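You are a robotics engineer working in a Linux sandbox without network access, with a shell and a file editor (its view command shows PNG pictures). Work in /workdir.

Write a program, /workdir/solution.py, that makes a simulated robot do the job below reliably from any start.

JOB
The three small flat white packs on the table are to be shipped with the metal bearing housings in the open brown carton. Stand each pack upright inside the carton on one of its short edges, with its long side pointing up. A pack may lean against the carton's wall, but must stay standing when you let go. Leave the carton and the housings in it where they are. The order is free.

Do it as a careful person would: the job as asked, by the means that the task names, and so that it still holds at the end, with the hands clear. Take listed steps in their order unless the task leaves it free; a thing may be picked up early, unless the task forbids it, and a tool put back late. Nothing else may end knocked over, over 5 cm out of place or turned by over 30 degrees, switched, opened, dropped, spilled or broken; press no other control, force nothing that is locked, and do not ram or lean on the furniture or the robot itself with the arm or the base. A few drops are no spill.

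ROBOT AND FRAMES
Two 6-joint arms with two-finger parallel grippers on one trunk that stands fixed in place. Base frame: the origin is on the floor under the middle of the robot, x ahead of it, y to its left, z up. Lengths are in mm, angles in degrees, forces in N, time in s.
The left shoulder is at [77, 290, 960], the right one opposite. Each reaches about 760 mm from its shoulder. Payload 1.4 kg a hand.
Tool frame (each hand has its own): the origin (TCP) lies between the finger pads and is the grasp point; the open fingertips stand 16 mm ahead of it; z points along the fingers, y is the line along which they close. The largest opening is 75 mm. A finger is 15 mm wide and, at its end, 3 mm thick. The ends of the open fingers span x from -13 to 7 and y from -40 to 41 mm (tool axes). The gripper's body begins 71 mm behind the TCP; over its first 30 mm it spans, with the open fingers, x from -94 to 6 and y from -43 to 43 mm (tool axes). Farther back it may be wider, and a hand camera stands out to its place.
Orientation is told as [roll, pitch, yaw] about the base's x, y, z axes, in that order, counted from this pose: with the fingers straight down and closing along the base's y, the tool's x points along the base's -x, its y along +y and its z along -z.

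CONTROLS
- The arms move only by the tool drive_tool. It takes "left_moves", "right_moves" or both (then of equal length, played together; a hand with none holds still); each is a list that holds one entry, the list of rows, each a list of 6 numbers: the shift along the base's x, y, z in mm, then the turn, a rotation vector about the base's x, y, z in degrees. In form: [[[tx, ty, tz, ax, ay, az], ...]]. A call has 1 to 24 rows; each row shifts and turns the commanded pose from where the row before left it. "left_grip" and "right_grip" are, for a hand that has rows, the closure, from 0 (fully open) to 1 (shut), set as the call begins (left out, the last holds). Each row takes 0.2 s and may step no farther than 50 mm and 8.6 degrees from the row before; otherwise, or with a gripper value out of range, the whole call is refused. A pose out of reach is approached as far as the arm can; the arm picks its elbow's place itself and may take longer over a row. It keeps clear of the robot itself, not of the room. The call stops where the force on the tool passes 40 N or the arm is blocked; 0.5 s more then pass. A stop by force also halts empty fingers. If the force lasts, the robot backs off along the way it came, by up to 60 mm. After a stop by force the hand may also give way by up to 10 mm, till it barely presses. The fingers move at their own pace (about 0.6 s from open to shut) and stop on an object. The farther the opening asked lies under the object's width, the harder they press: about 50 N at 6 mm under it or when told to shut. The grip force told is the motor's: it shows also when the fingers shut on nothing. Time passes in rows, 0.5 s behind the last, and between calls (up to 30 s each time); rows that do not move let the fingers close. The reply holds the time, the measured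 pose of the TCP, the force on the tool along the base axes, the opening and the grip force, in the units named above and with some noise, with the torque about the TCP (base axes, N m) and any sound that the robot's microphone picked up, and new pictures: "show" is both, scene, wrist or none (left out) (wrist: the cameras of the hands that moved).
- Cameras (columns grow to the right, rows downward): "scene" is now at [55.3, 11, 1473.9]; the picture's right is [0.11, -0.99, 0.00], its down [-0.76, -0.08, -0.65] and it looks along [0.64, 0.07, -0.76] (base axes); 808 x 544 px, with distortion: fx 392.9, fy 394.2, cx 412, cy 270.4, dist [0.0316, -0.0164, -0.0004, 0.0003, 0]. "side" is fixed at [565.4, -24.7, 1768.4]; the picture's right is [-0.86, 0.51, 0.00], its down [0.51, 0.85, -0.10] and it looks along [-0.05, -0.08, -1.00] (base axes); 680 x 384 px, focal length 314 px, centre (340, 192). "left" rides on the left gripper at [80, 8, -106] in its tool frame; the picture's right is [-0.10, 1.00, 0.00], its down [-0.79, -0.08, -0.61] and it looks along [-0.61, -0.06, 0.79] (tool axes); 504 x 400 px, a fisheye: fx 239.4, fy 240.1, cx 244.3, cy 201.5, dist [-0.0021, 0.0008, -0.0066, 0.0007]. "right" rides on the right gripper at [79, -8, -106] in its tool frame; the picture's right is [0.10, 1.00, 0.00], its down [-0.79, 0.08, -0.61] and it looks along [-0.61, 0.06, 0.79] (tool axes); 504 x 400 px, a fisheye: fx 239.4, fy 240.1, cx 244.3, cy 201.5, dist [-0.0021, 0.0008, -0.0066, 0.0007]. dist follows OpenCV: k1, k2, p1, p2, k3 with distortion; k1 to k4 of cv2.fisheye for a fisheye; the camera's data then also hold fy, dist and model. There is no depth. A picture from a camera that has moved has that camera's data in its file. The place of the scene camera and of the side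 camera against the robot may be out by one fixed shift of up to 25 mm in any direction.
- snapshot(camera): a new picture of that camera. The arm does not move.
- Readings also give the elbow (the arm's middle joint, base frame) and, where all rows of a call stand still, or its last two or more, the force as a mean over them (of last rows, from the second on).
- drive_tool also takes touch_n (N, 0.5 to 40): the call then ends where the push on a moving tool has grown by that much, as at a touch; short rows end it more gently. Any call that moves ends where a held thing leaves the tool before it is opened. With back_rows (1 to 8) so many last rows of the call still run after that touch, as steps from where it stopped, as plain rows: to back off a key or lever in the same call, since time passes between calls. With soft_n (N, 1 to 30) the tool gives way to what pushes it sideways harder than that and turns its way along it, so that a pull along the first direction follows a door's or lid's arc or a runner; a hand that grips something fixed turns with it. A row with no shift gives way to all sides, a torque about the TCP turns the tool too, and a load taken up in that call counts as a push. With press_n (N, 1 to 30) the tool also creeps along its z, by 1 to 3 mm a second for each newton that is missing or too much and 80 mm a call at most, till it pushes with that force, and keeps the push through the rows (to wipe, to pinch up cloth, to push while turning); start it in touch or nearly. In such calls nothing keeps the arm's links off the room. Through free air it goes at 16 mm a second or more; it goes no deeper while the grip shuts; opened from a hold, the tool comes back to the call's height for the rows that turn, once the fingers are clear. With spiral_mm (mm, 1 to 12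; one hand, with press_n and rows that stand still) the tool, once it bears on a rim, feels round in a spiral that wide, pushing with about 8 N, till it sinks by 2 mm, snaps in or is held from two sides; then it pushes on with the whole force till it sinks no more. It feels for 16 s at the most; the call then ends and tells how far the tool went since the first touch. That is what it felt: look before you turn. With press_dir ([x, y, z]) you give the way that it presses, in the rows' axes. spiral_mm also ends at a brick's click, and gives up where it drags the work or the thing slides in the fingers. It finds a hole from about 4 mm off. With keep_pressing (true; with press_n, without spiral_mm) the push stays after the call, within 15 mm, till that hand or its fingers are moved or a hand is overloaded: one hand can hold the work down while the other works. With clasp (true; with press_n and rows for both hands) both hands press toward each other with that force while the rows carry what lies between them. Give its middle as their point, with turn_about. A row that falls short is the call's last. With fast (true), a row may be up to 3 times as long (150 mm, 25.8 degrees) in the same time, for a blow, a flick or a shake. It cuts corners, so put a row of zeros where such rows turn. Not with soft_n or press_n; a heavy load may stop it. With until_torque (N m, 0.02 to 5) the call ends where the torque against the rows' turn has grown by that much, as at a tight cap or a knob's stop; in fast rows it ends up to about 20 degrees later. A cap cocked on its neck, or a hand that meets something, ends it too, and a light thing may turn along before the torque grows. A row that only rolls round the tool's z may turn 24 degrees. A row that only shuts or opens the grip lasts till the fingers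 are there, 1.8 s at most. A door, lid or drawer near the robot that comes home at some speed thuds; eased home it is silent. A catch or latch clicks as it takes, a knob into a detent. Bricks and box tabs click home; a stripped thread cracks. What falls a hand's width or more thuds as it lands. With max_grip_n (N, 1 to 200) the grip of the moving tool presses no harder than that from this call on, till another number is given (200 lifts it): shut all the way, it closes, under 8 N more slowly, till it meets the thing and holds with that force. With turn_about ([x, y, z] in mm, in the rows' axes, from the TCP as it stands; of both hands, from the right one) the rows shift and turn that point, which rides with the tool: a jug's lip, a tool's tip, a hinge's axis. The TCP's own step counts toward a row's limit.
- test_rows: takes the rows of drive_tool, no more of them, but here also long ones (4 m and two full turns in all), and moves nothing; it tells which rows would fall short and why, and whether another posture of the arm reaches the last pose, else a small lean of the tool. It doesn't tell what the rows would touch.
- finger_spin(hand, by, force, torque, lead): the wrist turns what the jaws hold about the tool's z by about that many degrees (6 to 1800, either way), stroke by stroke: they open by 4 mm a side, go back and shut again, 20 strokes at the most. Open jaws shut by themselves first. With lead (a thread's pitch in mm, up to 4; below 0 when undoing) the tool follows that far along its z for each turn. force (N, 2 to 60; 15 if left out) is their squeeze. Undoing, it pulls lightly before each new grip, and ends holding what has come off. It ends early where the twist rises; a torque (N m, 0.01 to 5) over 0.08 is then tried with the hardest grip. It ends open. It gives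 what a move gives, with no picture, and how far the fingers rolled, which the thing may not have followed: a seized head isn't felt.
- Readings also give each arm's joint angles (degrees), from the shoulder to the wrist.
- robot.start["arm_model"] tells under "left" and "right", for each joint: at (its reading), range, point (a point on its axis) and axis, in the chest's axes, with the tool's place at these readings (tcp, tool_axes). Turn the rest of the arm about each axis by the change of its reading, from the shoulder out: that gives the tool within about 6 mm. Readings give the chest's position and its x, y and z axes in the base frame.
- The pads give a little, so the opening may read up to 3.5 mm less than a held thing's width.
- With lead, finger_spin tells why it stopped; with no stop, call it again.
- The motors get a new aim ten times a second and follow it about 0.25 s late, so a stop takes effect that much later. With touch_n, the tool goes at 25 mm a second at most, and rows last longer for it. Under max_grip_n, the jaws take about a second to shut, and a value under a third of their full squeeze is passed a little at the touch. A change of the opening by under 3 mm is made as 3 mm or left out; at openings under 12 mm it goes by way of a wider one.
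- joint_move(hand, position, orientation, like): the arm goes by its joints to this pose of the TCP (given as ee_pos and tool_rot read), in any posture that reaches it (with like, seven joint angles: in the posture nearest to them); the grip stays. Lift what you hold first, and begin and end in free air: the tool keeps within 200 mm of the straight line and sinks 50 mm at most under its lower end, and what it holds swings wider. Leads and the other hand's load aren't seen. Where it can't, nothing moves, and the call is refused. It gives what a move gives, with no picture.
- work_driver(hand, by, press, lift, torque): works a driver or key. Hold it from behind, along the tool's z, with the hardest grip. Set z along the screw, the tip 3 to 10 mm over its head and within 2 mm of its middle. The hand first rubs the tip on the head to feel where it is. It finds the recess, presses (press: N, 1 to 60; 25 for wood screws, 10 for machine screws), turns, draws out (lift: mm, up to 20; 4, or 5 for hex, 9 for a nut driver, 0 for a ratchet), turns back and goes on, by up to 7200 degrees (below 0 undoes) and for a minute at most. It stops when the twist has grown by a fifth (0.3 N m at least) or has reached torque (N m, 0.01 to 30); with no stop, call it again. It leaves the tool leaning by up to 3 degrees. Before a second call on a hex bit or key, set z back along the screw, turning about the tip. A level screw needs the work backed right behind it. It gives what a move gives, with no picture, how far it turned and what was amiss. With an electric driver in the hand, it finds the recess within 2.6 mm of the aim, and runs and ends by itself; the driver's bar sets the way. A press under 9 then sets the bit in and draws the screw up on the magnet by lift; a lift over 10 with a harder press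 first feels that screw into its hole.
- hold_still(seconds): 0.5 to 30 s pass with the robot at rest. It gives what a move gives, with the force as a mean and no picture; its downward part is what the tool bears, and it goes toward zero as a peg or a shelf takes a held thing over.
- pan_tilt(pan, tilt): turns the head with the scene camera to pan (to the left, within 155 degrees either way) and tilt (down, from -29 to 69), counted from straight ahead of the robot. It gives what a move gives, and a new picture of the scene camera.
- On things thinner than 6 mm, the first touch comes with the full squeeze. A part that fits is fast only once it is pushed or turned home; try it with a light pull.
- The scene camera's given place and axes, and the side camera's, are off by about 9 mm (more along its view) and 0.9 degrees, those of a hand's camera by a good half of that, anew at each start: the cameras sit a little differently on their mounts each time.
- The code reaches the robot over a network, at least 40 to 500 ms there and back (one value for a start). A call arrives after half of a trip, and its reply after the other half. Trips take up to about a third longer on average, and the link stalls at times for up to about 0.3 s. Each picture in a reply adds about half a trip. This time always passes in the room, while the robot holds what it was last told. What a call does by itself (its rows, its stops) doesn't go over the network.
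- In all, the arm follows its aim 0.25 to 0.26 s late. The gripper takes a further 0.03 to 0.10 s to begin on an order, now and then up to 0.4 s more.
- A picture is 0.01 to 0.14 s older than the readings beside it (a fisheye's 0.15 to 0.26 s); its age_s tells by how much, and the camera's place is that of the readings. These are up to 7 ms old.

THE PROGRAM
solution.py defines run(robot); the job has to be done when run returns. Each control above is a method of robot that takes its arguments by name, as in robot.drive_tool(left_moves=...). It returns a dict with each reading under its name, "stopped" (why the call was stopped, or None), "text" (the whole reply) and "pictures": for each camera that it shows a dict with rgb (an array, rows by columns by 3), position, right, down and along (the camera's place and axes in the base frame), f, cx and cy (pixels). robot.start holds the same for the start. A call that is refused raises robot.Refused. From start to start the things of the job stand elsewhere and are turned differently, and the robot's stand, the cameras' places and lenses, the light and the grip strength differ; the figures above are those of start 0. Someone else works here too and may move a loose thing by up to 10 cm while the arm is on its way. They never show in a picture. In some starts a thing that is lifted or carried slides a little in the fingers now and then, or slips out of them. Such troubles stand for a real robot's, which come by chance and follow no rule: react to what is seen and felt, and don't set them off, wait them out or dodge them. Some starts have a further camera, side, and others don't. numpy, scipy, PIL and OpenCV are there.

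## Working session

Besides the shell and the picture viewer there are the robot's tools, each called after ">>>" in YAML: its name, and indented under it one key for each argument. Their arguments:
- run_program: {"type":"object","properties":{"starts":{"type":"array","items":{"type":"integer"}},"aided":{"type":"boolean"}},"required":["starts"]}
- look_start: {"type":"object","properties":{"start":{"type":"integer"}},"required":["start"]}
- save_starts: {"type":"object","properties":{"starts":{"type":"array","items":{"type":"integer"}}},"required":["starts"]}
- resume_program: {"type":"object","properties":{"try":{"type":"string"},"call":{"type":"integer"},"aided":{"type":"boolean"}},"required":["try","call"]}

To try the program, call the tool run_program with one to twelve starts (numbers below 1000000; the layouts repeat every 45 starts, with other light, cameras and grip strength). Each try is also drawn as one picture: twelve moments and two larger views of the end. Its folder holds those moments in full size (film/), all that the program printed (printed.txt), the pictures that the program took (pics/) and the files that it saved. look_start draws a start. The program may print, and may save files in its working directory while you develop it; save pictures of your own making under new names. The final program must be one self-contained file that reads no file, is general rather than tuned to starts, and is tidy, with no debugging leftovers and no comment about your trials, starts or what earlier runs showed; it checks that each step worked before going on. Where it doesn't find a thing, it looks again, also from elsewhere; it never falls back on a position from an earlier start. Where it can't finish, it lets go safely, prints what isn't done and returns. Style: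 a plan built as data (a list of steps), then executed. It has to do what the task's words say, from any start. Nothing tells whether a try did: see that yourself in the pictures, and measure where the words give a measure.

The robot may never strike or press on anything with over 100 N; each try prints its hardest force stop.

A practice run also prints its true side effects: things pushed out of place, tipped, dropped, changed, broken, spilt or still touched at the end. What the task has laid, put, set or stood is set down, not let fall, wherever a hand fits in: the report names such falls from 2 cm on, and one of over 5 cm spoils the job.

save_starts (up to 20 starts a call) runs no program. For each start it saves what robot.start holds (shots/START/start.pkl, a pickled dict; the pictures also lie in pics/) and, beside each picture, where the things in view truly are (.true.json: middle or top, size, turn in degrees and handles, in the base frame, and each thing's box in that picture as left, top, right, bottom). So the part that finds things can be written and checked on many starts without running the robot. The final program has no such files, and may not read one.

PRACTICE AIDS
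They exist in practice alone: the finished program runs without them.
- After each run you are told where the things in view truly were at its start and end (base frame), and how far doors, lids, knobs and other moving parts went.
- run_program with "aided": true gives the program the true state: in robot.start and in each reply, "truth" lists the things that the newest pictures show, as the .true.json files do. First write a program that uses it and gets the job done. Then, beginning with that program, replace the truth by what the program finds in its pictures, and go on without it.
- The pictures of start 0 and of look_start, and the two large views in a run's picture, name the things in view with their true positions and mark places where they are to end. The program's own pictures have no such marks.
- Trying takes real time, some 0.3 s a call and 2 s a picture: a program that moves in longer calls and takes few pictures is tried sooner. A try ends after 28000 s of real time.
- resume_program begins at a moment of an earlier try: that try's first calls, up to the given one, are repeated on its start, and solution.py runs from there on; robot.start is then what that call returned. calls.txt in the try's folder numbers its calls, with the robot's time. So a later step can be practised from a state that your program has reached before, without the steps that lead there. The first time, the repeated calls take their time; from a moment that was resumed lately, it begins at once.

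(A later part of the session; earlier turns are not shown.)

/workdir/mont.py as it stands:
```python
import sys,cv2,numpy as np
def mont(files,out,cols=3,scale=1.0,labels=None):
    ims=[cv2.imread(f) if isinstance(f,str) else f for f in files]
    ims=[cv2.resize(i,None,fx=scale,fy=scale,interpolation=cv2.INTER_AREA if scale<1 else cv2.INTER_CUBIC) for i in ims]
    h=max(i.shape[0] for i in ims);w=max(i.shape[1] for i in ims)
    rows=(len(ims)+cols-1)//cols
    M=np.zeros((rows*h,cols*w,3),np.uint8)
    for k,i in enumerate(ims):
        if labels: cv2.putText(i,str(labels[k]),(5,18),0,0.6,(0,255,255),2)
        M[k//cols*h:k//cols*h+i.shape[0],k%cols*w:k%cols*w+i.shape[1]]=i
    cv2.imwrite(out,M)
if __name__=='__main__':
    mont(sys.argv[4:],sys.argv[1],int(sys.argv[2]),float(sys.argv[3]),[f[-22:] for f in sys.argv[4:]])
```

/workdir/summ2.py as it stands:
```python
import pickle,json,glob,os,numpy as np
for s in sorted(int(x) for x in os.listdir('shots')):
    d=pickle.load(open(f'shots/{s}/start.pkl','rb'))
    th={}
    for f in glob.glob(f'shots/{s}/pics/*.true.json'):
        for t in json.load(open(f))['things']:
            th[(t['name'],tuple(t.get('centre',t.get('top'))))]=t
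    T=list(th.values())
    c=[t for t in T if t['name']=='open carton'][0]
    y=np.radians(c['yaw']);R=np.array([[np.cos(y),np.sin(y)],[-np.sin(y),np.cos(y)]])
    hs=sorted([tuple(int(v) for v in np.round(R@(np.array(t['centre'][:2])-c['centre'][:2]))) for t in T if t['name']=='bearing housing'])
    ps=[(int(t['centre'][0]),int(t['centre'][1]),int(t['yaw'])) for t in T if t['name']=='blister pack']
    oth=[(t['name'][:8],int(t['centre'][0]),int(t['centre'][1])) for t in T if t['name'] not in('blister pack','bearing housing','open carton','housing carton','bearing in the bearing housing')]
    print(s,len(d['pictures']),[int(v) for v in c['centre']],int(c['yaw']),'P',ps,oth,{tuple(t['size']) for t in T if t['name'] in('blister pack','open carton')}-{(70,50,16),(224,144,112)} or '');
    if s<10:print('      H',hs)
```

View /workdir/v/a.png

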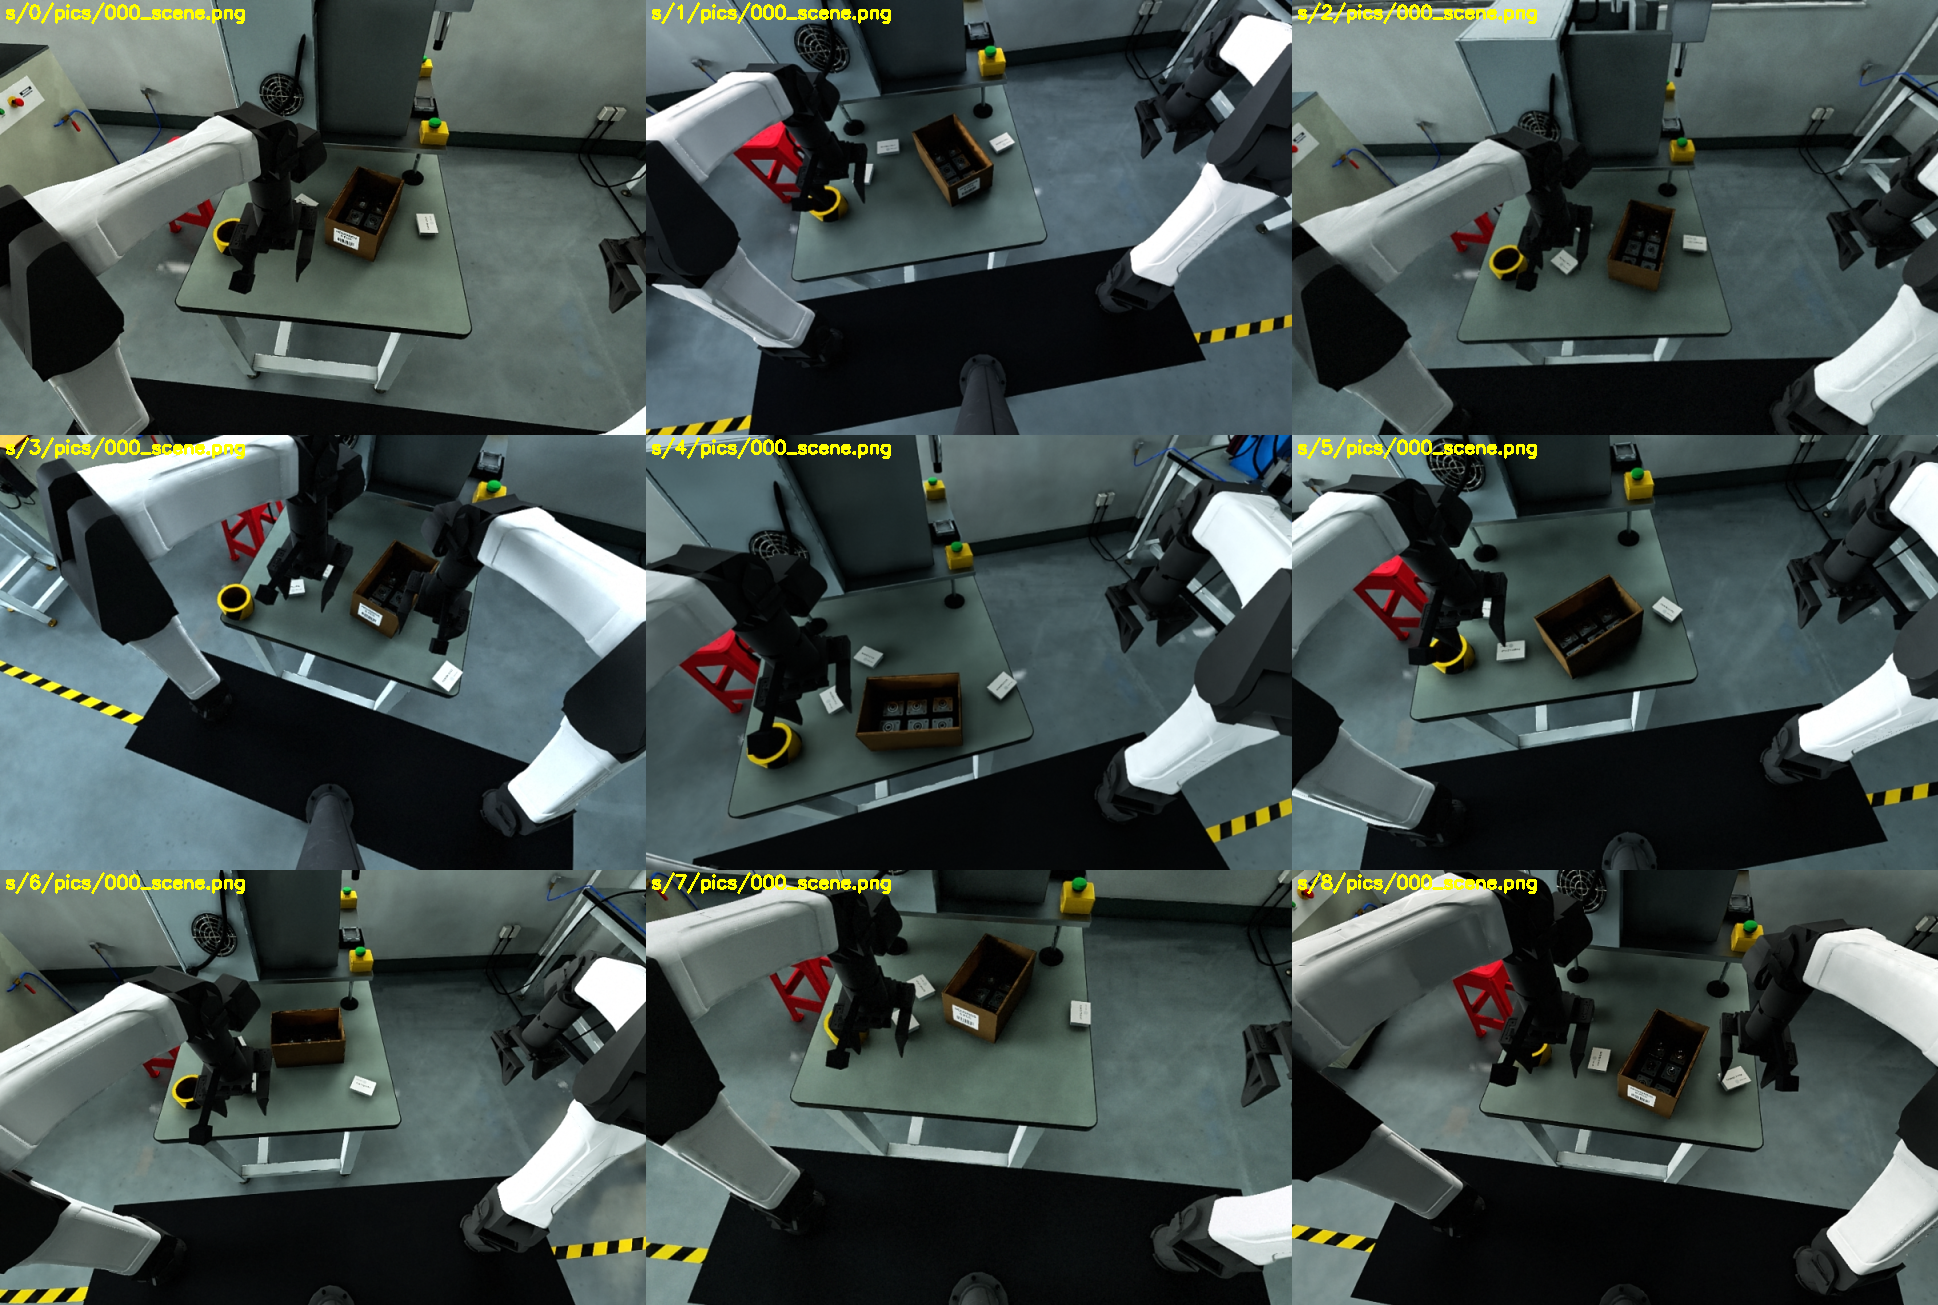

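```bash
cd /workdir; sed -i "s/c=\[t for t in T if t\['name'\]=='open carton'\]\[0\]/cc=[t for t in T if t['name']=='open carton']\n    if not cc: print(s,T); continue\n    c=cc[0]/" summ2.py; python3 summ2.py | tail -n +26 | cut -c1-900
```

```text
15 4 [551, 105, 806] -44 P [(418, -121, -109), (591, 368, -138), (467, 364, -91)] [('roll of ', 405, 473)] 
16 [{'name': 'blister pack', 'centre': [701.0, -260.0, 758.0], 'size': [70.0, 50.0, 16.0], 'yaw': 162.0, 'tilt': 0, 'foot_top_z': [750.0, 766.0]}, {'name': 'housing carton', 'top': [638.0, -90.0, 753.0], 'size': [200.0, 120.0], 'yaw': -167.0}, {'name': 'blister pack', 'centre': [754.0, 150.0, 758.0], 'size': [70.0, 50.0, 16.0], 'yaw': -90.0, 'tilt': 0, 'foot_top_z': [750.0, 766.0], 'box': [252, 268, 281, 286]}, {'name': 'blister pack', 'centre': [664.0, 243.0, 758.0], 'size': [70.0, 50.0, 16.0], 'yaw': -83.0, 'tilt': 0, 'foot_top_z': [750.0, 766.0], 'box': [287, 242, 312, 262]}, {'name': 'roll of hazard tape', 'centre': [559.0, 325.0, 774.0], 'size': [94.0, 89.0, 48.0], 'yaw': -90.0, 'tilt': 0, 'foot_top_z': [750.0, 798.0], 'box': [331, 191, 371, 230]}, {'name': 'bearing in the bearing housing', 'centre': [570.0, -78.0, 776.0], 'moves': 'slides', 'axis': [0.0, 0.0, -1.0], 'now': 0.0, 'sh
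17 4 [358, -24, 806] 17 P [(437, -239, 174), (479, 175, -16), (375, 136, 23)] [('roll of ', 273, 325)] 
18 4 [532, -9, 806] -150 P [(577, -204, -119), (594, 228, -131), (440, 169, 68)] [('roll of ', 482, 375)] 
19 4 [449, -35, 806] -46 P [(403, -226, 164), (547, 264, -142), (430, 146, -174)] [('roll of ', 350, 325)] 
20 4 [576, -65, 806] 123 P [(438, -253, 177), (632, 207, 76), (497, 187, -104)] [('roll of ', 411, 325)] 
21 4 [583, 106, 806] -166 P [(500, -40, -165), (642, 343, -85), (449, 303, -67)] [('roll of ', 434, 425)] 
22 4 [391, 41, 806] -88 P [(351, -129, -5), (591, 293, 177), (459, 292, 42)] [('roll of ', 355, 418)] 
23 4 [465, -405, 806] -124 P [(312, -521, 152), (699, -345, -135), (540, -195, 76)] [('servo pr', 497, -655)] 
24 4 [502, -38, 806] -26 P [(486, -212, -93), (648, 214, -40), (466, 270, 13)] [('roll of ', 472, 375)] 
25 4 [499, -10, 806] -168 P [(411, -212, -163), (518, 223, 39), (404, 235, 46)] [('roll of ', 340, 375)] 
26 4 [556, 11, 806] -11 P [(550, -215, -165), (744, 200, -90), (611, 257, 136)] [('roll of ', 549, 375)] 
27 4 [543, -48, 806] 20 P [(649, -230, -158), (689, 229, 5), (480, 120, -57)] [('roll of ', 507, 325)] 
28 4 [347, -25, 806] 92 P [(463, -208, -154), (580, 151, 118), (450, 226, 153)] [] 
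29 4 [450, 64, 806] 162 P [(374, -92, 14), (484, 239, -83), (450, 355, -178)] [('roll of ', 340, 425)] 
30 4 [635, -21, 806] -15 P [(486, -190, 153), (724, 200, -90), (493, 255, 157)] [('roll of ', 529, 375)] 
31 [{'name': 'blister pack', 'centre': [573.0, -216.0, 758.0], 'size': [70.0, 50.0, 16.0], 'yaw': 173.0, 'tilt': 0, 'foot_top_z': [750.0, 766.0], 'box': [123, 222, 138, 234]}, {'name': 'housing carton', 'top': [637.0, -31.0, 753.0], 'size': [200.0, 120.0], 'yaw': -147.0}, {'name': 'blister pack', 'centre': [749.0, 200.0, 758.0], 'size': [70.0, 50.0, 16.0], 'yaw': -90.0, 'tilt': 0, 'foot_top_z': [750.0, 766.0], 'box': [292, 257, 313, 272]}, {'name': 'blister pack', 'centre': [659.0, 206.0, 758.0], 'size': [70.0, 50.0, 16.0], 'yaw': -172.0, 'tilt': 0, 'foot_top_z': [750.0, 766.0], 'box': [294, 231, 310, 255]}, {'name': 'bearing in the bearing housing', 'centre': [569.0, -42.0, 776.0], 'moves': 'slides', 'axis': [0.0, 0.0, -1.0], 'now': 0.0, 'shut_open': [0.0, 7.0]}, {'name': 'bearing housing', 'centre': [569.0, -42.0, 763.0], 'size': [50.0, 40.0, 20.0], 'yaw': -146.0, 'tilt': 0, 'foot_top_
32 4 [489, 41, 806] 77 P [(516, -197, -153), (626, 167, 94), (597, 304, 9)] [('roll of ', 484, 375)] 
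33 4 [476, 8, 806] -83 P [(564, -174, -126), (634, 229, 65), (542, 191, -54)] [('roll of ', 427, 375)] 
34 4 [488, -1, 806] -31 P [(445, -201, 127), (566, 291, 46), (483, 177, -37)] [('roll of ', 418, 375)] 
35 4 [599, -54, 806] 172 P [(555, -257, -15), (615, 203, 131), (429, 178, -50)] [('roll of ', 434, 325)] 
36 4 [563, -26, 806] -144 P [(518, -218, 27), (614, 212, -14), (476, 174, 36)] [('roll of ', 405, 352)] 
37 4 [536, 39, 806] 10 P [(563, -179, -170), (599, 215, 1), (573, 327, -136)] [('roll of ', 404, 375)] 
38 4 [566, -7, 806] -149 P [(530, -198, -49), (716, 200, -90), (606, 197, -157)] [('roll of ', 521, 375)] 
39 4 [510, 140, 806] 83 P [(499, -97, -127), (674, 203, 34), (561, 326, -87)] [('roll of ', 405, 424)] 
40 4 [596, -9, 806] -123 P [(589, -195, -146), (628, 200, -90), (407, 153, 82)] [('roll of ', 433, 375)] 
41 4 [479, 35, 806] 162 P [(537, -156, 76), (632, 224, 98), (581, 338, -104)] [('roll of ', 474, 425)] 
42 4 [528, 13, 806] 114 P [(477, -184, -178), (581, 326, -151), (462, 273, -133)] [('roll of ', 405, 405)] 
43 4 [456, 78, 806] -8 P [(602, -161, -24), (630, 285, -6), (448, 241, -154)] [] 
44 4 [404, 133, 806] -97 P [(382, -135, 109), (671, 176, -104), (602, 302, -64)] [('roll of ', 405, 417)] 
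45 [{'name': 'blister pack', 'centre': [652.0, -214.0, 758.0], 'size': [70.0, 50.0, 16.0], 'yaw': 4.0, 'tilt': 0, 'foot_top_z': [750.0, 766.0], 'box': [98, 247, 114, 260]}, {'name': 'housing carton', 'top': [642.0, -32.0, 753.0], 'size': [200.0, 120.0], 'yaw': -19.0}, {'name': 'blister pack', 'centre': [695.0, 150.0, 758.0], 'size': [70.0, 50.0, 16.0], 'yaw': -123.0, 'tilt': 0, 'foot_top_z': [750.0, 766.0], 'box': [231, 252, 266, 274]}, {'name': 'blister pack', 'centre': [659.0, 248.0, 758.0], 'size': [70.0, 50.0, 16.0], 'yaw': -69.0, 'tilt': 0, 'foot_top_z': [750.0, 766.0], 'box': [271, 237, 305, 263]}, {'name': 'roll of hazard tape', 'centre': [541.0, 325.0, 774.0], 'size': [94.0, 89.0, 48.0], 'yaw': -90.0, 'tilt': 0, 'foot_top_z': [750.0, 798.0], 'box': [302, 187, 346, 234]}, {'name': 'bearing in the bearing housing', 'centre': [591.0, 15.0, 776.0], 'moves': 'slides', 'axis': [0.0, 0.
46 4 [520, -7, 806] 22 P [(596, -176, -68), (643, 200, -90), (549, 280, 169)] [('roll of ', 448, 375)] 
47 4 [484, -72, 806] 162 P [(508, -241, 80), (597, 124, 39), (452, 163, -130)] [('roll of ', 448, 325)] 
48 4 [528, 6, 806] -16 P [(337, -198, -23), (566, 240, -100), (466, 299, -62)] [('roll of ', 355, 431)] 
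49 4 [356, 41, 806] -101 P [(393, -197, -58), (586, 157, -131), (469, 251, -157)] [] 
90 4 [642, -32, 806] -19 P [(652, -214, 4), (695, 150, -123), (659, 248, -69)] [('roll of ', 541, 325)] 
91 4 [520, -7, 806] 22 P [(596, -176, -68), (643, 200, -90), (549, 280, 169)] [('roll of ', 448, 375)] 
```

```bash
cd /workdir; python3 - <<'E'
import cv2,json,numpy as np
from mont import mont
ims=[]
for s in [0,1,2,4,5,9]:
  for cam in ['scene','side']:
    im=cv2.imread(f'shots/{s}/pics/000_{cam}.png')
    t=[t for t in json.load(open(f'shots/{s}/pics/000_{cam}.true.json'))['things'] if t['name']=='open carton'][0]
    l,tp,r,b=t['box'];cx,cy=(l+r)//2,(tp+b)//2
    h=80 if cam=='scene' else 55
    c=im[max(0,cy-h):cy+h,cx-h:cx+h]
    c=(255*(c/255.)**0.55).astype(np.uint8)
    ims.append(cv2.resize(c,(480,480),interpolation=cv2.INTER_CUBIC))
mont(ims,'v/a.png',4)
E
```

```text
(no output)
```

View /workdir/v/a.png

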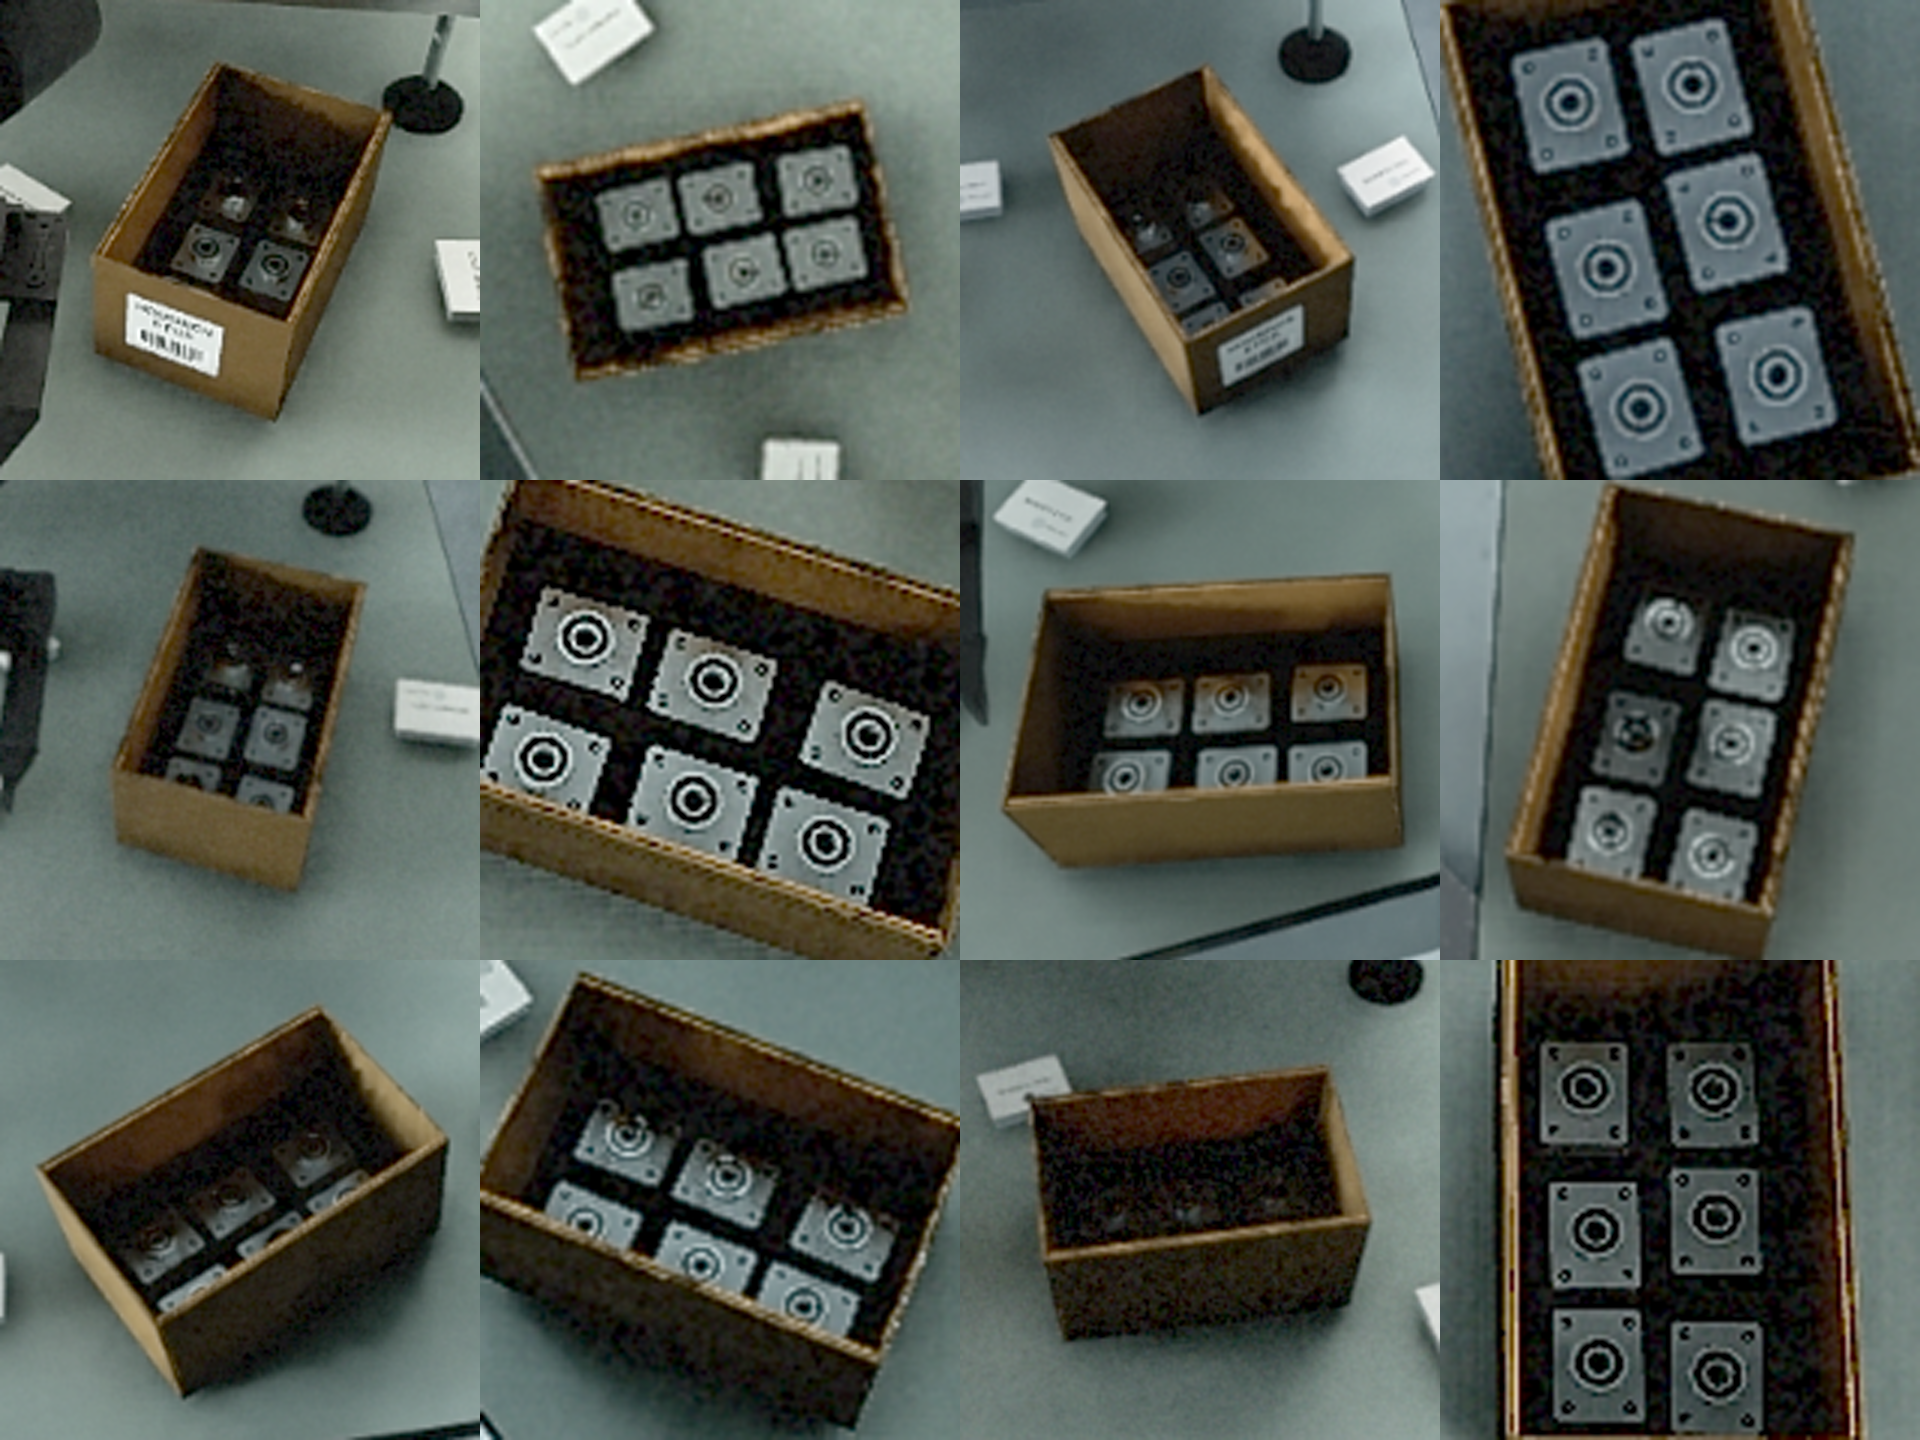

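```bash
cd /workdir; cat > kin0.py <<'E'
import pickle,numpy as np
from scipy.spatial.transform import Rotation as Rot
def fk_model(m,q):
    R=np.eye(3);t=np.zeros(3);pts=[]
    for i in range(7):
        a=np.array(m['axis'][i],float);p=np.array(m['point'][i],float)
        pts.append((R@p+t,R@a))
        if not a.any(): continue
        r=Rot.from_rotvec(a/np.linalg.norm(a)*np.radians(q[i]-m['at'][i])).as_matrix()
        t=R@(p-r@p)+t;R=R@r
    return R@np.array(m['tcp'])+t,R@np.array(m['tool_axes']).T,pts
np.set_printoptions(precision=2,suppress=True)
if __name__=='__main__':
  for s in (0,5):
    d=pickle.load(open(f'shots/{s}/start.pkl','rb'))
    for h in ('left','right'):
        p,R,pts=fk_model(d['arm_model'][h],[0,0,0,90,90,90,0])
        print(h,p,R.T.ravel(),d['arm_model'][h]['range'])
        for a in pts: print('   ',*a)
    print(d['text'].split('\n')[-3:])
E
python3 kin0.py; python3 - <<'E'
import pickle,numpy as np,os
for s in range(0,12):
    d=pickle.load(open(f'/workdir/shots/{s}/start.pkl','rb'))
    print(s,[(c,p['f'],p['cx'],p['rgb'].shape[:2],p['position'].round().tolist()) for c,p in d['pictures'].items() if c in('scene','left')], d['text'].split('\n')[-3])
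E
```

```text
left [281.06 300.04  83.73] [-1. -0. -0. -0.  1. -0.  0. -0. -1.] [[-148.0, 173.0], [-88.0, 118.0], [0.0, 0.0], [2.0, 175.0], [-88.0, 88.0], [2.0, 178.0], [-118.0, 118.0]]
    [ 60.  300.  -40.9] [ 0.  0. -1.]
    [ 80.   299.98   0.  ] [-0.  1.  0.]
    [ 80.   299.98   0.  ] [0. 0. 0.]
    [ 80.01 299.98 263.95] [-0.  1. -0.]
    [325.08 299.99 324.01] [-0.  1. -0.]
    [364.51 299.99 249.98] [1. 0. 0.]
    [325.05 300.06 214.7 ] [-0.  0.  1.]
right [ 280.97 -300.03   83.71] [-1.  0.  0.  0.  1.  0. -0.  0. -1.] [[-148.0, 173.0], [-88.0, 118.0], [0.0, 0.0], [2.0, 175.0], [-88.0, 88.0], [2.0, 178.0], [-118.0, 118.0]]
    [  60.  -300.   -40.9] [0. 0. 1.]
    [  80.   -299.94    0.  ] [-0.  1.  0.]
    [  80.   -299.94   -0.  ] [0. 0. 0.]
    [  79.98 -299.95  264.01] [-0.  1. -0.]
    [ 325.02 -299.94  323.96] [-0.  1. -0.]
    [ 364.54 -300.03  249.96] [-1.  0.  0.]
    [ 324.98 -300.01  214.65] [-0.  0. -1.]
['chest position: [0.1, 0.2, 959.9]', 'chest axes: [[1.0, -0.0002, 0.0], [0.0002, 1.0, 0.0], [0.0, 0.0, 1.0]]', 'head pan, tilt: [6.2, 49.6]']
left [281.   300.07  83.68] [-1.  0. -0.  0.  1.  0.  0.  0. -1.] [[-148.0, 173.0], [-88.0, 118.0], [0.0, 0.0], [2.0, 175.0], [-88.0, 88.0], [2.0, 178.0], [-118.0, 118.0]]
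    [ 60.  300.  -40.9] [ 0.  0. -1.]
    [ 80.01 300.02  -0.  ] [0. 1. 0.]
    [ 80.01 300.02  -0.  ] [0. 0. 0.]
    [ 80.01 300.03 264.04] [0. 1. 0.]
    [324.96 299.93 324.04] [ 0.  1. -0.]
    [364.5  299.97 250.  ] [ 1. -0.  0.]
    [325.03 299.98 214.74] [-0. -0.  1.]
right [ 280.94 -299.99   83.72] [-1.  0.  0.  0.  1.  0. -0.  0. -1.] [[-148.0, 173.0], [-88.0, 118.0], [0.0, 0.0], [2.0, 175.0], [-88.0, 88.0], [2.0, 178.0], [-118.0, 118.0]]
    [  60.  -300.   -40.9] [0. 0. 1.]
    [  79.96 -300.      0.  ] [0. 1. 0.]
    [  79.96 -300.      0.  ] [0. 0. 0.]
    [  79.97 -299.98  264.02] [ 0.  1. -0.]
    [ 325.02 -299.93  323.97] [ 0.  1. -0.]
    [ 364.55 -299.97  250.  ] [-1.  0.  0.]
    [ 325.   -299.95  214.66] [-0.  0. -1.]
['chest position: [0.0, -0.0, 960.0]', 'chest axes: [[1.0, -0.0002, 0.0], [0.0002, 1.0, 0.0], [0.0, 0.0, 1.0]]', 'head pan, tilt: [-8.6, 62.4]']
0 [('scene', 392.9, 412.0, (544, 808), [55.0, 11.0, 1474.0]), ('left', 239.4, 244.3, (400, 504), [228.0, 135.0, 1115.0])] chest position: [0.1, 0.2, 959.9]
1 [('scene', 324.1, 412.0, (544, 808), [32.0, -12.0, 1451.0]), ('left', 239.4, 244.3, (400, 504), [266.0, 248.0, 1050.0])] chest position: [-0.1, 0.1, 960.1]
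2 [('scene', 328.1, 412.0, (544, 808), [54.0, -4.0, 1472.0]), ('left', 239.4, 244.3, (400, 504), [232.0, 128.0, 1106.0])] chest position: [-0.1, -0.0, 960.1]
3 [('scene', 332.9, 412.0, (544, 808), [22.0, 26.0, 1447.0]), ('left', 239.4, 244.3, (400, 504), [208.0, 176.0, 1114.0])] chest position: [0.0, 0.1, 959.9]
4 [('scene', 349.7, 412.0, (544, 808), [44.0, -24.0, 1464.0]), ('left', 239.4, 244.3, (400, 504), [212.0, 169.0, 1125.0])] chest position: [0.0, -0.1, 960.2]
5 [('scene', 373.8, 412.0, (544, 808), [34.0, -12.0, 1453.0]), ('left', 239.4, 244.3, (400, 504), [253.0, 220.0, 1094.0])] chest position: [0.0, -0.0, 960.0]
6 [('scene', 323.4, 412.0, (544, 808), [43.0, -5.0, 1460.0]), ('left', 239.4, 244.3, (400, 504), [214.0, 165.0, 1102.0])] chest position: [-0.1, 0.1, 959.9]
7 [('scene', 403.9, 412.0, (544, 808), [34.0, 7.0, 1452.0]), ('left', 239.4, 244.3, (400, 504), [252.0, 222.0, 1051.0])] chest position: [0.1, 0.0, 960.0]
8 [('scene', 361.1, 412.0, (544, 808), [35.0, 12.0, 1454.0]), ('left', 239.4, 244.3, (400, 504), [209.0, 178.0, 1121.0])] chest position: [-0.1, 0.2, 960.1]
9 [('scene', 338.5, 412.0, (544, 808), [34.0, 4.0, 1453.0]), ('left', 239.4, 244.3, (400, 504), [314.0, 282.0, 1051.0])] chest position: [0.2, 0.2, 959.8]
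10 [('scene', 365.2, 412.0, (544, 808), [30.0, 23.0, 1452.0]), ('left', 239.4, 244.3, (400, 504), [264.0, 200.0, 1080.0])] chest position: [-0.1, 0.0, 959.9]
11 [('scene', 378.0, 412.0, (544, 808), [44.0, -30.0, 1466.0]), ('left', 239.4, 244.3, (400, 504), [205.0, 182.0, 1128.0])] chest position: [-0.2, -0.1, 960.2]
```

>>> look_start:
  start: 23

```text
time_s: 0.0
left_ee_pos: [271.3, -33.5, 946.2]
left_tool_rot: [-0.3, -0.4, -0.2]
left_contact_force: [0.3, 0.5, -0.3]
left_moment: [0.03, 0.01, 0.01]
left_gripper_width: 75.0
left_finger_force: 0.0
left_joint angles: [52.6, 33.6, 0.0, 68.7, 77.3, 90.1, 52.4]
left_elbow: [161.0, 167.9, 1180.0]
right_ee_pos: [278.0, -388.0, 997.0]
right_tool_rot: [-0.4, 0.1, 0.5]
right_contact_force: [0.4, 0.4, 0.4]
right_moment: [-0.02, 0.01, -0.01]
right_gripper_width: 75.0
right_finger_force: 0.0
right_joint angles: [-18.2, 0.9, 0.0, 99.8, 79.3, 90.4, -18.8]
right_elbow: [83.1, -308.2, 1224.1]
chest position: [-0.0, 0.2, 959.9]
chest axes: [[1.0, 0.0, 0.0], [0.0, 1.0, 0.0], [0.0, 0.0, 1.0]]
head pan, tilt: [-19.5, 54.6]
pictures: runs/004_start23/pics/000_scene.png, runs/004_start23/pics/000_right.png, runs/004_start23/pics/000_left.png, runs/004_start23/pics/000_side.png
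```

```bash
cd /workdir; ls; ls runs runs/*; python3 mont.py v/a.png 2 1.0 runs/004_start23/pics/000_scene.png runs/004_start23/pics/000_side.png
```

```text
kin0.py
mont.py
pics
runs
shots
start0
summ.py
summ.txt
summ2.py
v
runs:
004_start23

runs/004_start23:
pics
```

View /workdir/v/a.png

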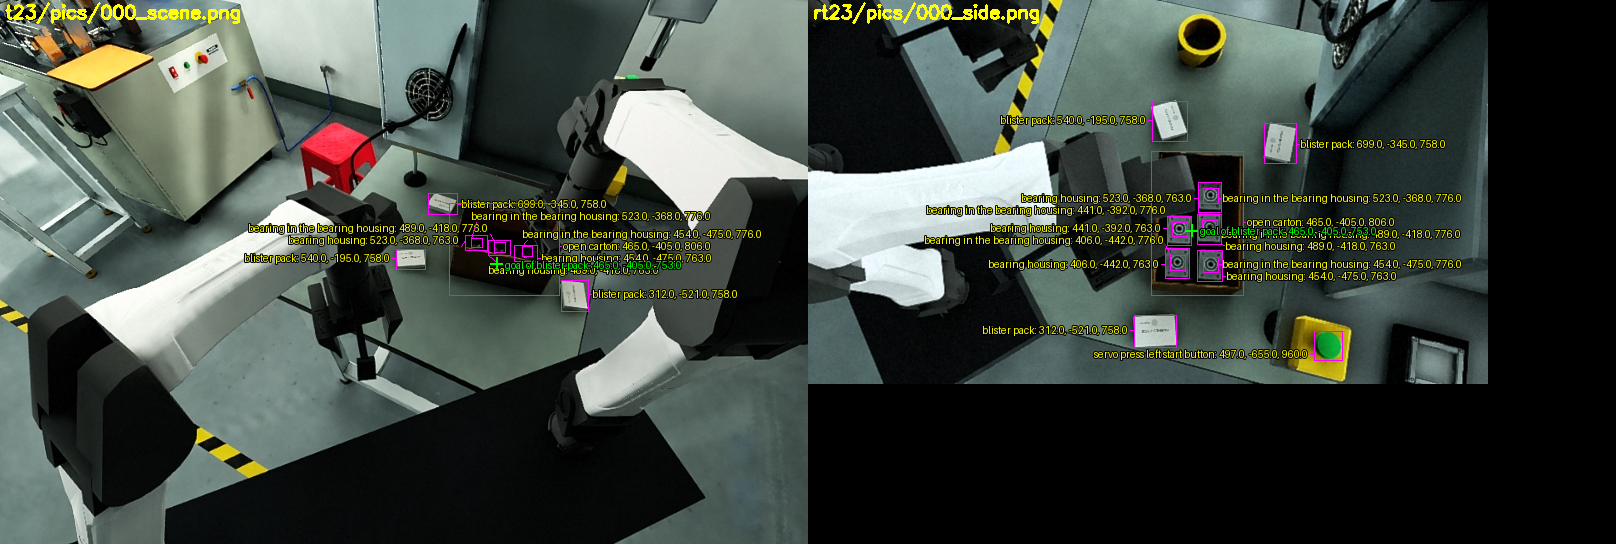

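```bash
mkdir -p /workdir/src /workdir/exp; cd /workdir; cat > src/base0.py <<'E'
import math
import numpy as np
import cv2
from scipy.spatial.transform import Rotation as Rot

DOWN = np.diag([-1.0, 1.0, -1.0])
SIDE = {"left": 1.0, "right": -1.0}
UPPER, FORE, FORE_BEND = 264.0, math.hypot(245.0, 60.0), math.degrees(math.atan2(60.0, 245.0))
def rotvec(v):
    return Rot.from_rotvec(np.radians(v)).as_matrix()
def rx(a): return rotvec([a,0,0])
def ry(a): return rotvec([0,a,0])
def rz(a): return rotvec([0,0,a])
def turn_between(a, b):
    return np.degrees(Rot.from_matrix(b @ a.T).as_rotvec())
def tool_axes(rpy):
    return Rot.from_euler("xyz", rpy, degrees=True).as_matrix() @ DOWN
def tool_rpy(R):
    return Rot.from_matrix(R @ DOWN).as_euler("xyz", degrees=True)

def ik(hand, p, R):
    """p (...,3), R (...,3,3) -> joints (...,6), margin"""
    p = np.asarray(p, float); s = SIDE[hand]
    x, z = R[..., :, 0], R[..., :, 2]
    w = p - 166.3 * z - 44.0 * x - np.array([60.0, 300.0 * s, 960.0])
    head = np.arctan2(w[..., 1], w[..., 0])
    c, n = np.cos(head), np.sin(head)
    zr, zn = z[..., 0] * c + z[..., 1] * n, -z[..., 0] * n + z[..., 1] * c
    side = np.arcsin(np.clip(zn, -1, 1))
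    pitch = np.arctan2(zr, -z[..., 2])
    xr, xn = x[..., 0] * c + x[..., 1] * n, -x[..., 0] * n + x[..., 1] * c
    x0 = -(xr * np.cos(pitch) + x[..., 2] * np.sin(pitch))
    y0 = xn * np.cos(side) - (xr * np.sin(pitch) - x[..., 2] * np.cos(pitch)) * np.sin(side)
    roll = np.arctan2(-y0, x0)
    r = np.hypot(w[..., 0], w[..., 1]) - 20.0 - 74.0 * np.sin(pitch)
    h = w[..., 2] + 74.0 * np.cos(pitch)
    d = np.hypot(r, h)
    bend = np.arccos(np.clip((d * d - UPPER ** 2 - FORE ** 2) / (2 * UPPER * FORE), -1, 1))
    q2 = np.degrees(np.arctan2(r, h) - np.arctan2(FORE * np.sin(bend), UPPER + FORE * np.cos(bend)))
    q3 = np.degrees(bend) + FORE_BEND
    q4 = 180.0 - np.degrees(pitch) - q2 - q3
    q = np.stack([-s * np.degrees(head), q2, q3, q4, 90 + s * np.degrees(side), s * np.degrees(roll)], -1)
    margin = np.minimum.reduce([(UPPER + FORE - d) / 2, 88 - np.abs(q4), 88 - np.abs(np.degrees(side)), 118 - np.abs(np.degrees(roll)), 175 - q3, 118 - q2, q2 + 88])
    return q, margin

class Bot:
    def __init__(self, robot):
        self.robot = robot
        self.last = robot.start
        self.cmd = {h: self.pose(h) for h in SIDE}
    def pose(self, h, r=None):
        r = r or self.last
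        return np.array(r[h + "_ee_pos"], float), tool_axes(r[h + "_tool_rot"])
    def rows(self, p0, R0, p1, R1, step=45.0, turn=8.0):
        d, t = p1 - p0, turn_between(R0, R1)
        n = max(1, math.ceil(max(np.linalg.norm(d) / step, np.linalg.norm(t) / turn)))
        return [[*map(float, d / n), *map(float, t / n)]] * n
    def drive(self, h, rows, grip=None, **kw):
        for i in range(0, len(rows), 24):
            a = {h + "_moves": [rows[i:i + 24]]}
            if grip is not None: a[h + "_grip"] = grip
            k = dict(kw)
            if i + 24 < len(rows): k.pop("show", None)
            self.last = self.robot.drive_tool(**a, **k)
            if self.last["stopped"]:
                print("stopped", self.last["stopped"]); break
        return self.last
    def move(self, h, p, R, step=45.0, turn=8.0, **kw):
        p = np.array(p, float)
        r = self.drive(h, self.rows(*self.cmd[h], p, R, step, turn), **kw)
        self.cmd[h] = (p, R)
        return r
    def show(self, h, tag=""):
        p, R = self.pose(h); r = self.last
        print(tag, h, "t", r["time_s"], p, "err", (p - self.cmd[h][0]).round(1), turn_between(self.cmd[h][1], R).round(1), "F", r[h + "_contact_force"], "w", r[h + "_gripper_width"], r[h + "_finger_force"], "q", r[h + "_joint angles"])
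E
cat > t_ik.py <<'E'
import sys;sys.path.insert(0,'src')
from base0 import *
from kin0 import *
d=pickle.load(open('shots/0/start.pkl','rb'))
rng=np.random.default_rng(0)
for h in SIDE:
  for i in range(4):
    q=rng.uniform([-60,0,0,30,-60,20,-110],[60,70,0,110,80,160,110])
    p,R,_=fk_model(d['arm_model'][h],q)
    print(q[[0,1,3,4,5,6]],*ik(h,p+[0,0,960],R))
E
python3 t_ik.py
cat > exp/e1.py <<'E'
import pickle
def run(robot):
    b = Bot(robot)
    log=[]
    r=robot.pan_tilt(pan=0,tilt=40); print(r['text'])
    cam=r['pictures']['scene']; print(cam['position'])
    h='left'
    # hand across the view, fingers to the right
    base=rx(-90)
    for k,(p,R,g) in enumerate([((330,-60,1230),rx(-80)@rz(0),0),((330,-60,1230),rx(-80)@rz(45),0),((330,-60,1230),rx(-80)@rz(90),0),((330,-60,1230),rx(-80)@rz(-45),0),((330,-60,1230),rx(-80)@rz(-90),0)]):
        print(ik(h,p,R))
        print(robot.test_rows(left_moves=[b.rows(*b.cmd[h],np.array(p,float),R,500,90)])['text'])
        b.move(h,p,R,grip=g,show='both'); b.show(h,k)
        log.append(b.last)
        b.move(h,p,R,grip=0.8,show='both'); b.show(h,k)
        log.append(b.last)
    print(b.last['text'])
    pickle.dump(log,open('log.pkl','wb'))
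E
cat src/base0.py exp/e1.py > solution.py
python3 - <<'E'
import sys;sys.path.insert(0,'/workdir/src')
from base0 import *
np.set_printoptions(precision=1,suppress=True)
for a in (0,45,90,-45,-90):
    R=rx(-80)@rz(a); print(a,R[:,2],R[:,0],*ik('left',(330,-60,1230),R))
E
```

```text
[ 16.44  18.89  31.32  53.86 147.79  23.46] [ 16.44  18.88  31.32  53.87 147.78  23.46] 3.021424038249023
[  27.54   38.05   95.27  -59.62  140.04 -102.61] [  27.54   38.07   95.27  -59.64  140.03 -102.61] 15.38693101974198
[  27.56   12.3    73.32  -18.04   79.18 -103.77] [  27.55   12.31   73.3   -18.05   79.17 -103.77] 14.231870379880789
[-45.09  46.94  79.23  -6.29 159.61 105.78] [-45.08  46.94  79.24  -6.29 159.6  105.79] 12.210277021045243
[ 22.27  45.53  61.11 -41.09 121.01   5.58] [ 22.26  45.53  61.14 -41.11 121.     5.58] 21.73981086455359
[-22.77  34.01 104.72  -9.91 100.01 -39.19] [-22.78  34.   104.75  -9.92 100.   -39.19] 70.25030300615757
[ 11.32  23.65 101.22 -28.2  107.25 -91.52] [ 11.31  23.65 101.24 -28.21 107.24 -91.51] 26.48752662378645
[ 39.92  55.1  100.12 -51.8   67.06 -76.94] [ 39.91  55.09 100.14 -51.82  67.04 -76.93] 36.180966466931835
0 [0.  1.  0.2] [1. 0. 0.] [ 66.7  70.   13.8 197.1 113.  -85.7] -109.13987002247899
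45 [0.  1.  0.2] [ 0.7  0.1 -0.7] [  65.7   67.9   13.8  199.3  113.9 -130.5] -111.33274054034555
90 [0.  1.  0.2] [ 0.   0.2 -1. ] [  63.1   67.4   13.8  200.   116.5 -175. ] -112.03307877686626
-45 [0.  1.  0.2] [ 0.7 -0.1  0.7] [ 65.3  72.5  13.8 194.7 114.3 -40.4] -106.7112666641726
-90 [0.  1.  0.2] [ 0.  -0.2  1. ] [ 62.4  73.9  13.8 193.6 117.2   5.2] -105.5976575672639
```

```bash
cd /workdir; cat >> src/base0.py <<'E'
def frame(z, x):
    z = np.array(z, float); z /= np.linalg.norm(z)
    x = np.array(x, float); x = x - z * (x @ z); x /= np.linalg.norm(x)
    return np.column_stack([x, np.cross(z, x), z])
E
cat > exp/e1.py <<'E'
import pickle
POSES=[((300,-80,1250),frame((0,-1,0),(-1,0,-1))@rz(a)) for a in (0,-45,-90,45,90)]
def run(robot):
    b = Bot(robot)
    log=[]
    r=robot.pan_tilt(pan=0,tilt=45); print(r['text'])
    h='left'
    for k,(p,R) in enumerate(POSES):
        if ik(h,p,R)[1]<0: continue
        b.move(h,p,R,grip=0,show='both'); b.show(h,k)
        log.append(b.last)
        b.move(h,p,R,grip=0.35,show='both'); b.show(h,k)
        log.append(b.last)
    print(b.last['text'])
    pickle.dump(log,open('log.pkl','wb'))
E
cat src/base0.py exp/e1.py > solution.py
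python3 - <<'E'
from solution import *
np.set_printoptions(precision=1,suppress=True)
for p,R in POSES:
    print(R[:,2],R[:,0],*ik('left',p,R))
E
```

```text
[ 0. -1.  0.] [-0.7  0.  -0.7] [38.2  1.2 89.5 -0.7 38.2 45. ] 36.24634807599823
[ 0. -1.  0.] [-1.  0.  0.] [37.   2.3 95.5 -7.8 37.  90. ] 27.999999999999986
[ 0. -1.  0.] [-0.7  0.   0.7] [ 38.2  -0.2 105.1 -14.9  38.2 135. ] -17.0
[ 0. -1.  0.] [ 0.  0. -1.] [41.7 -3.2 90.8  2.5 41.7 -0. ] 39.68240124130369
[ 0. -1.  0.] [ 0.7  0.  -0.7] [ 45.7  -8.7  98.7   0.   45.7 -45. ] 43.652493302723244
```

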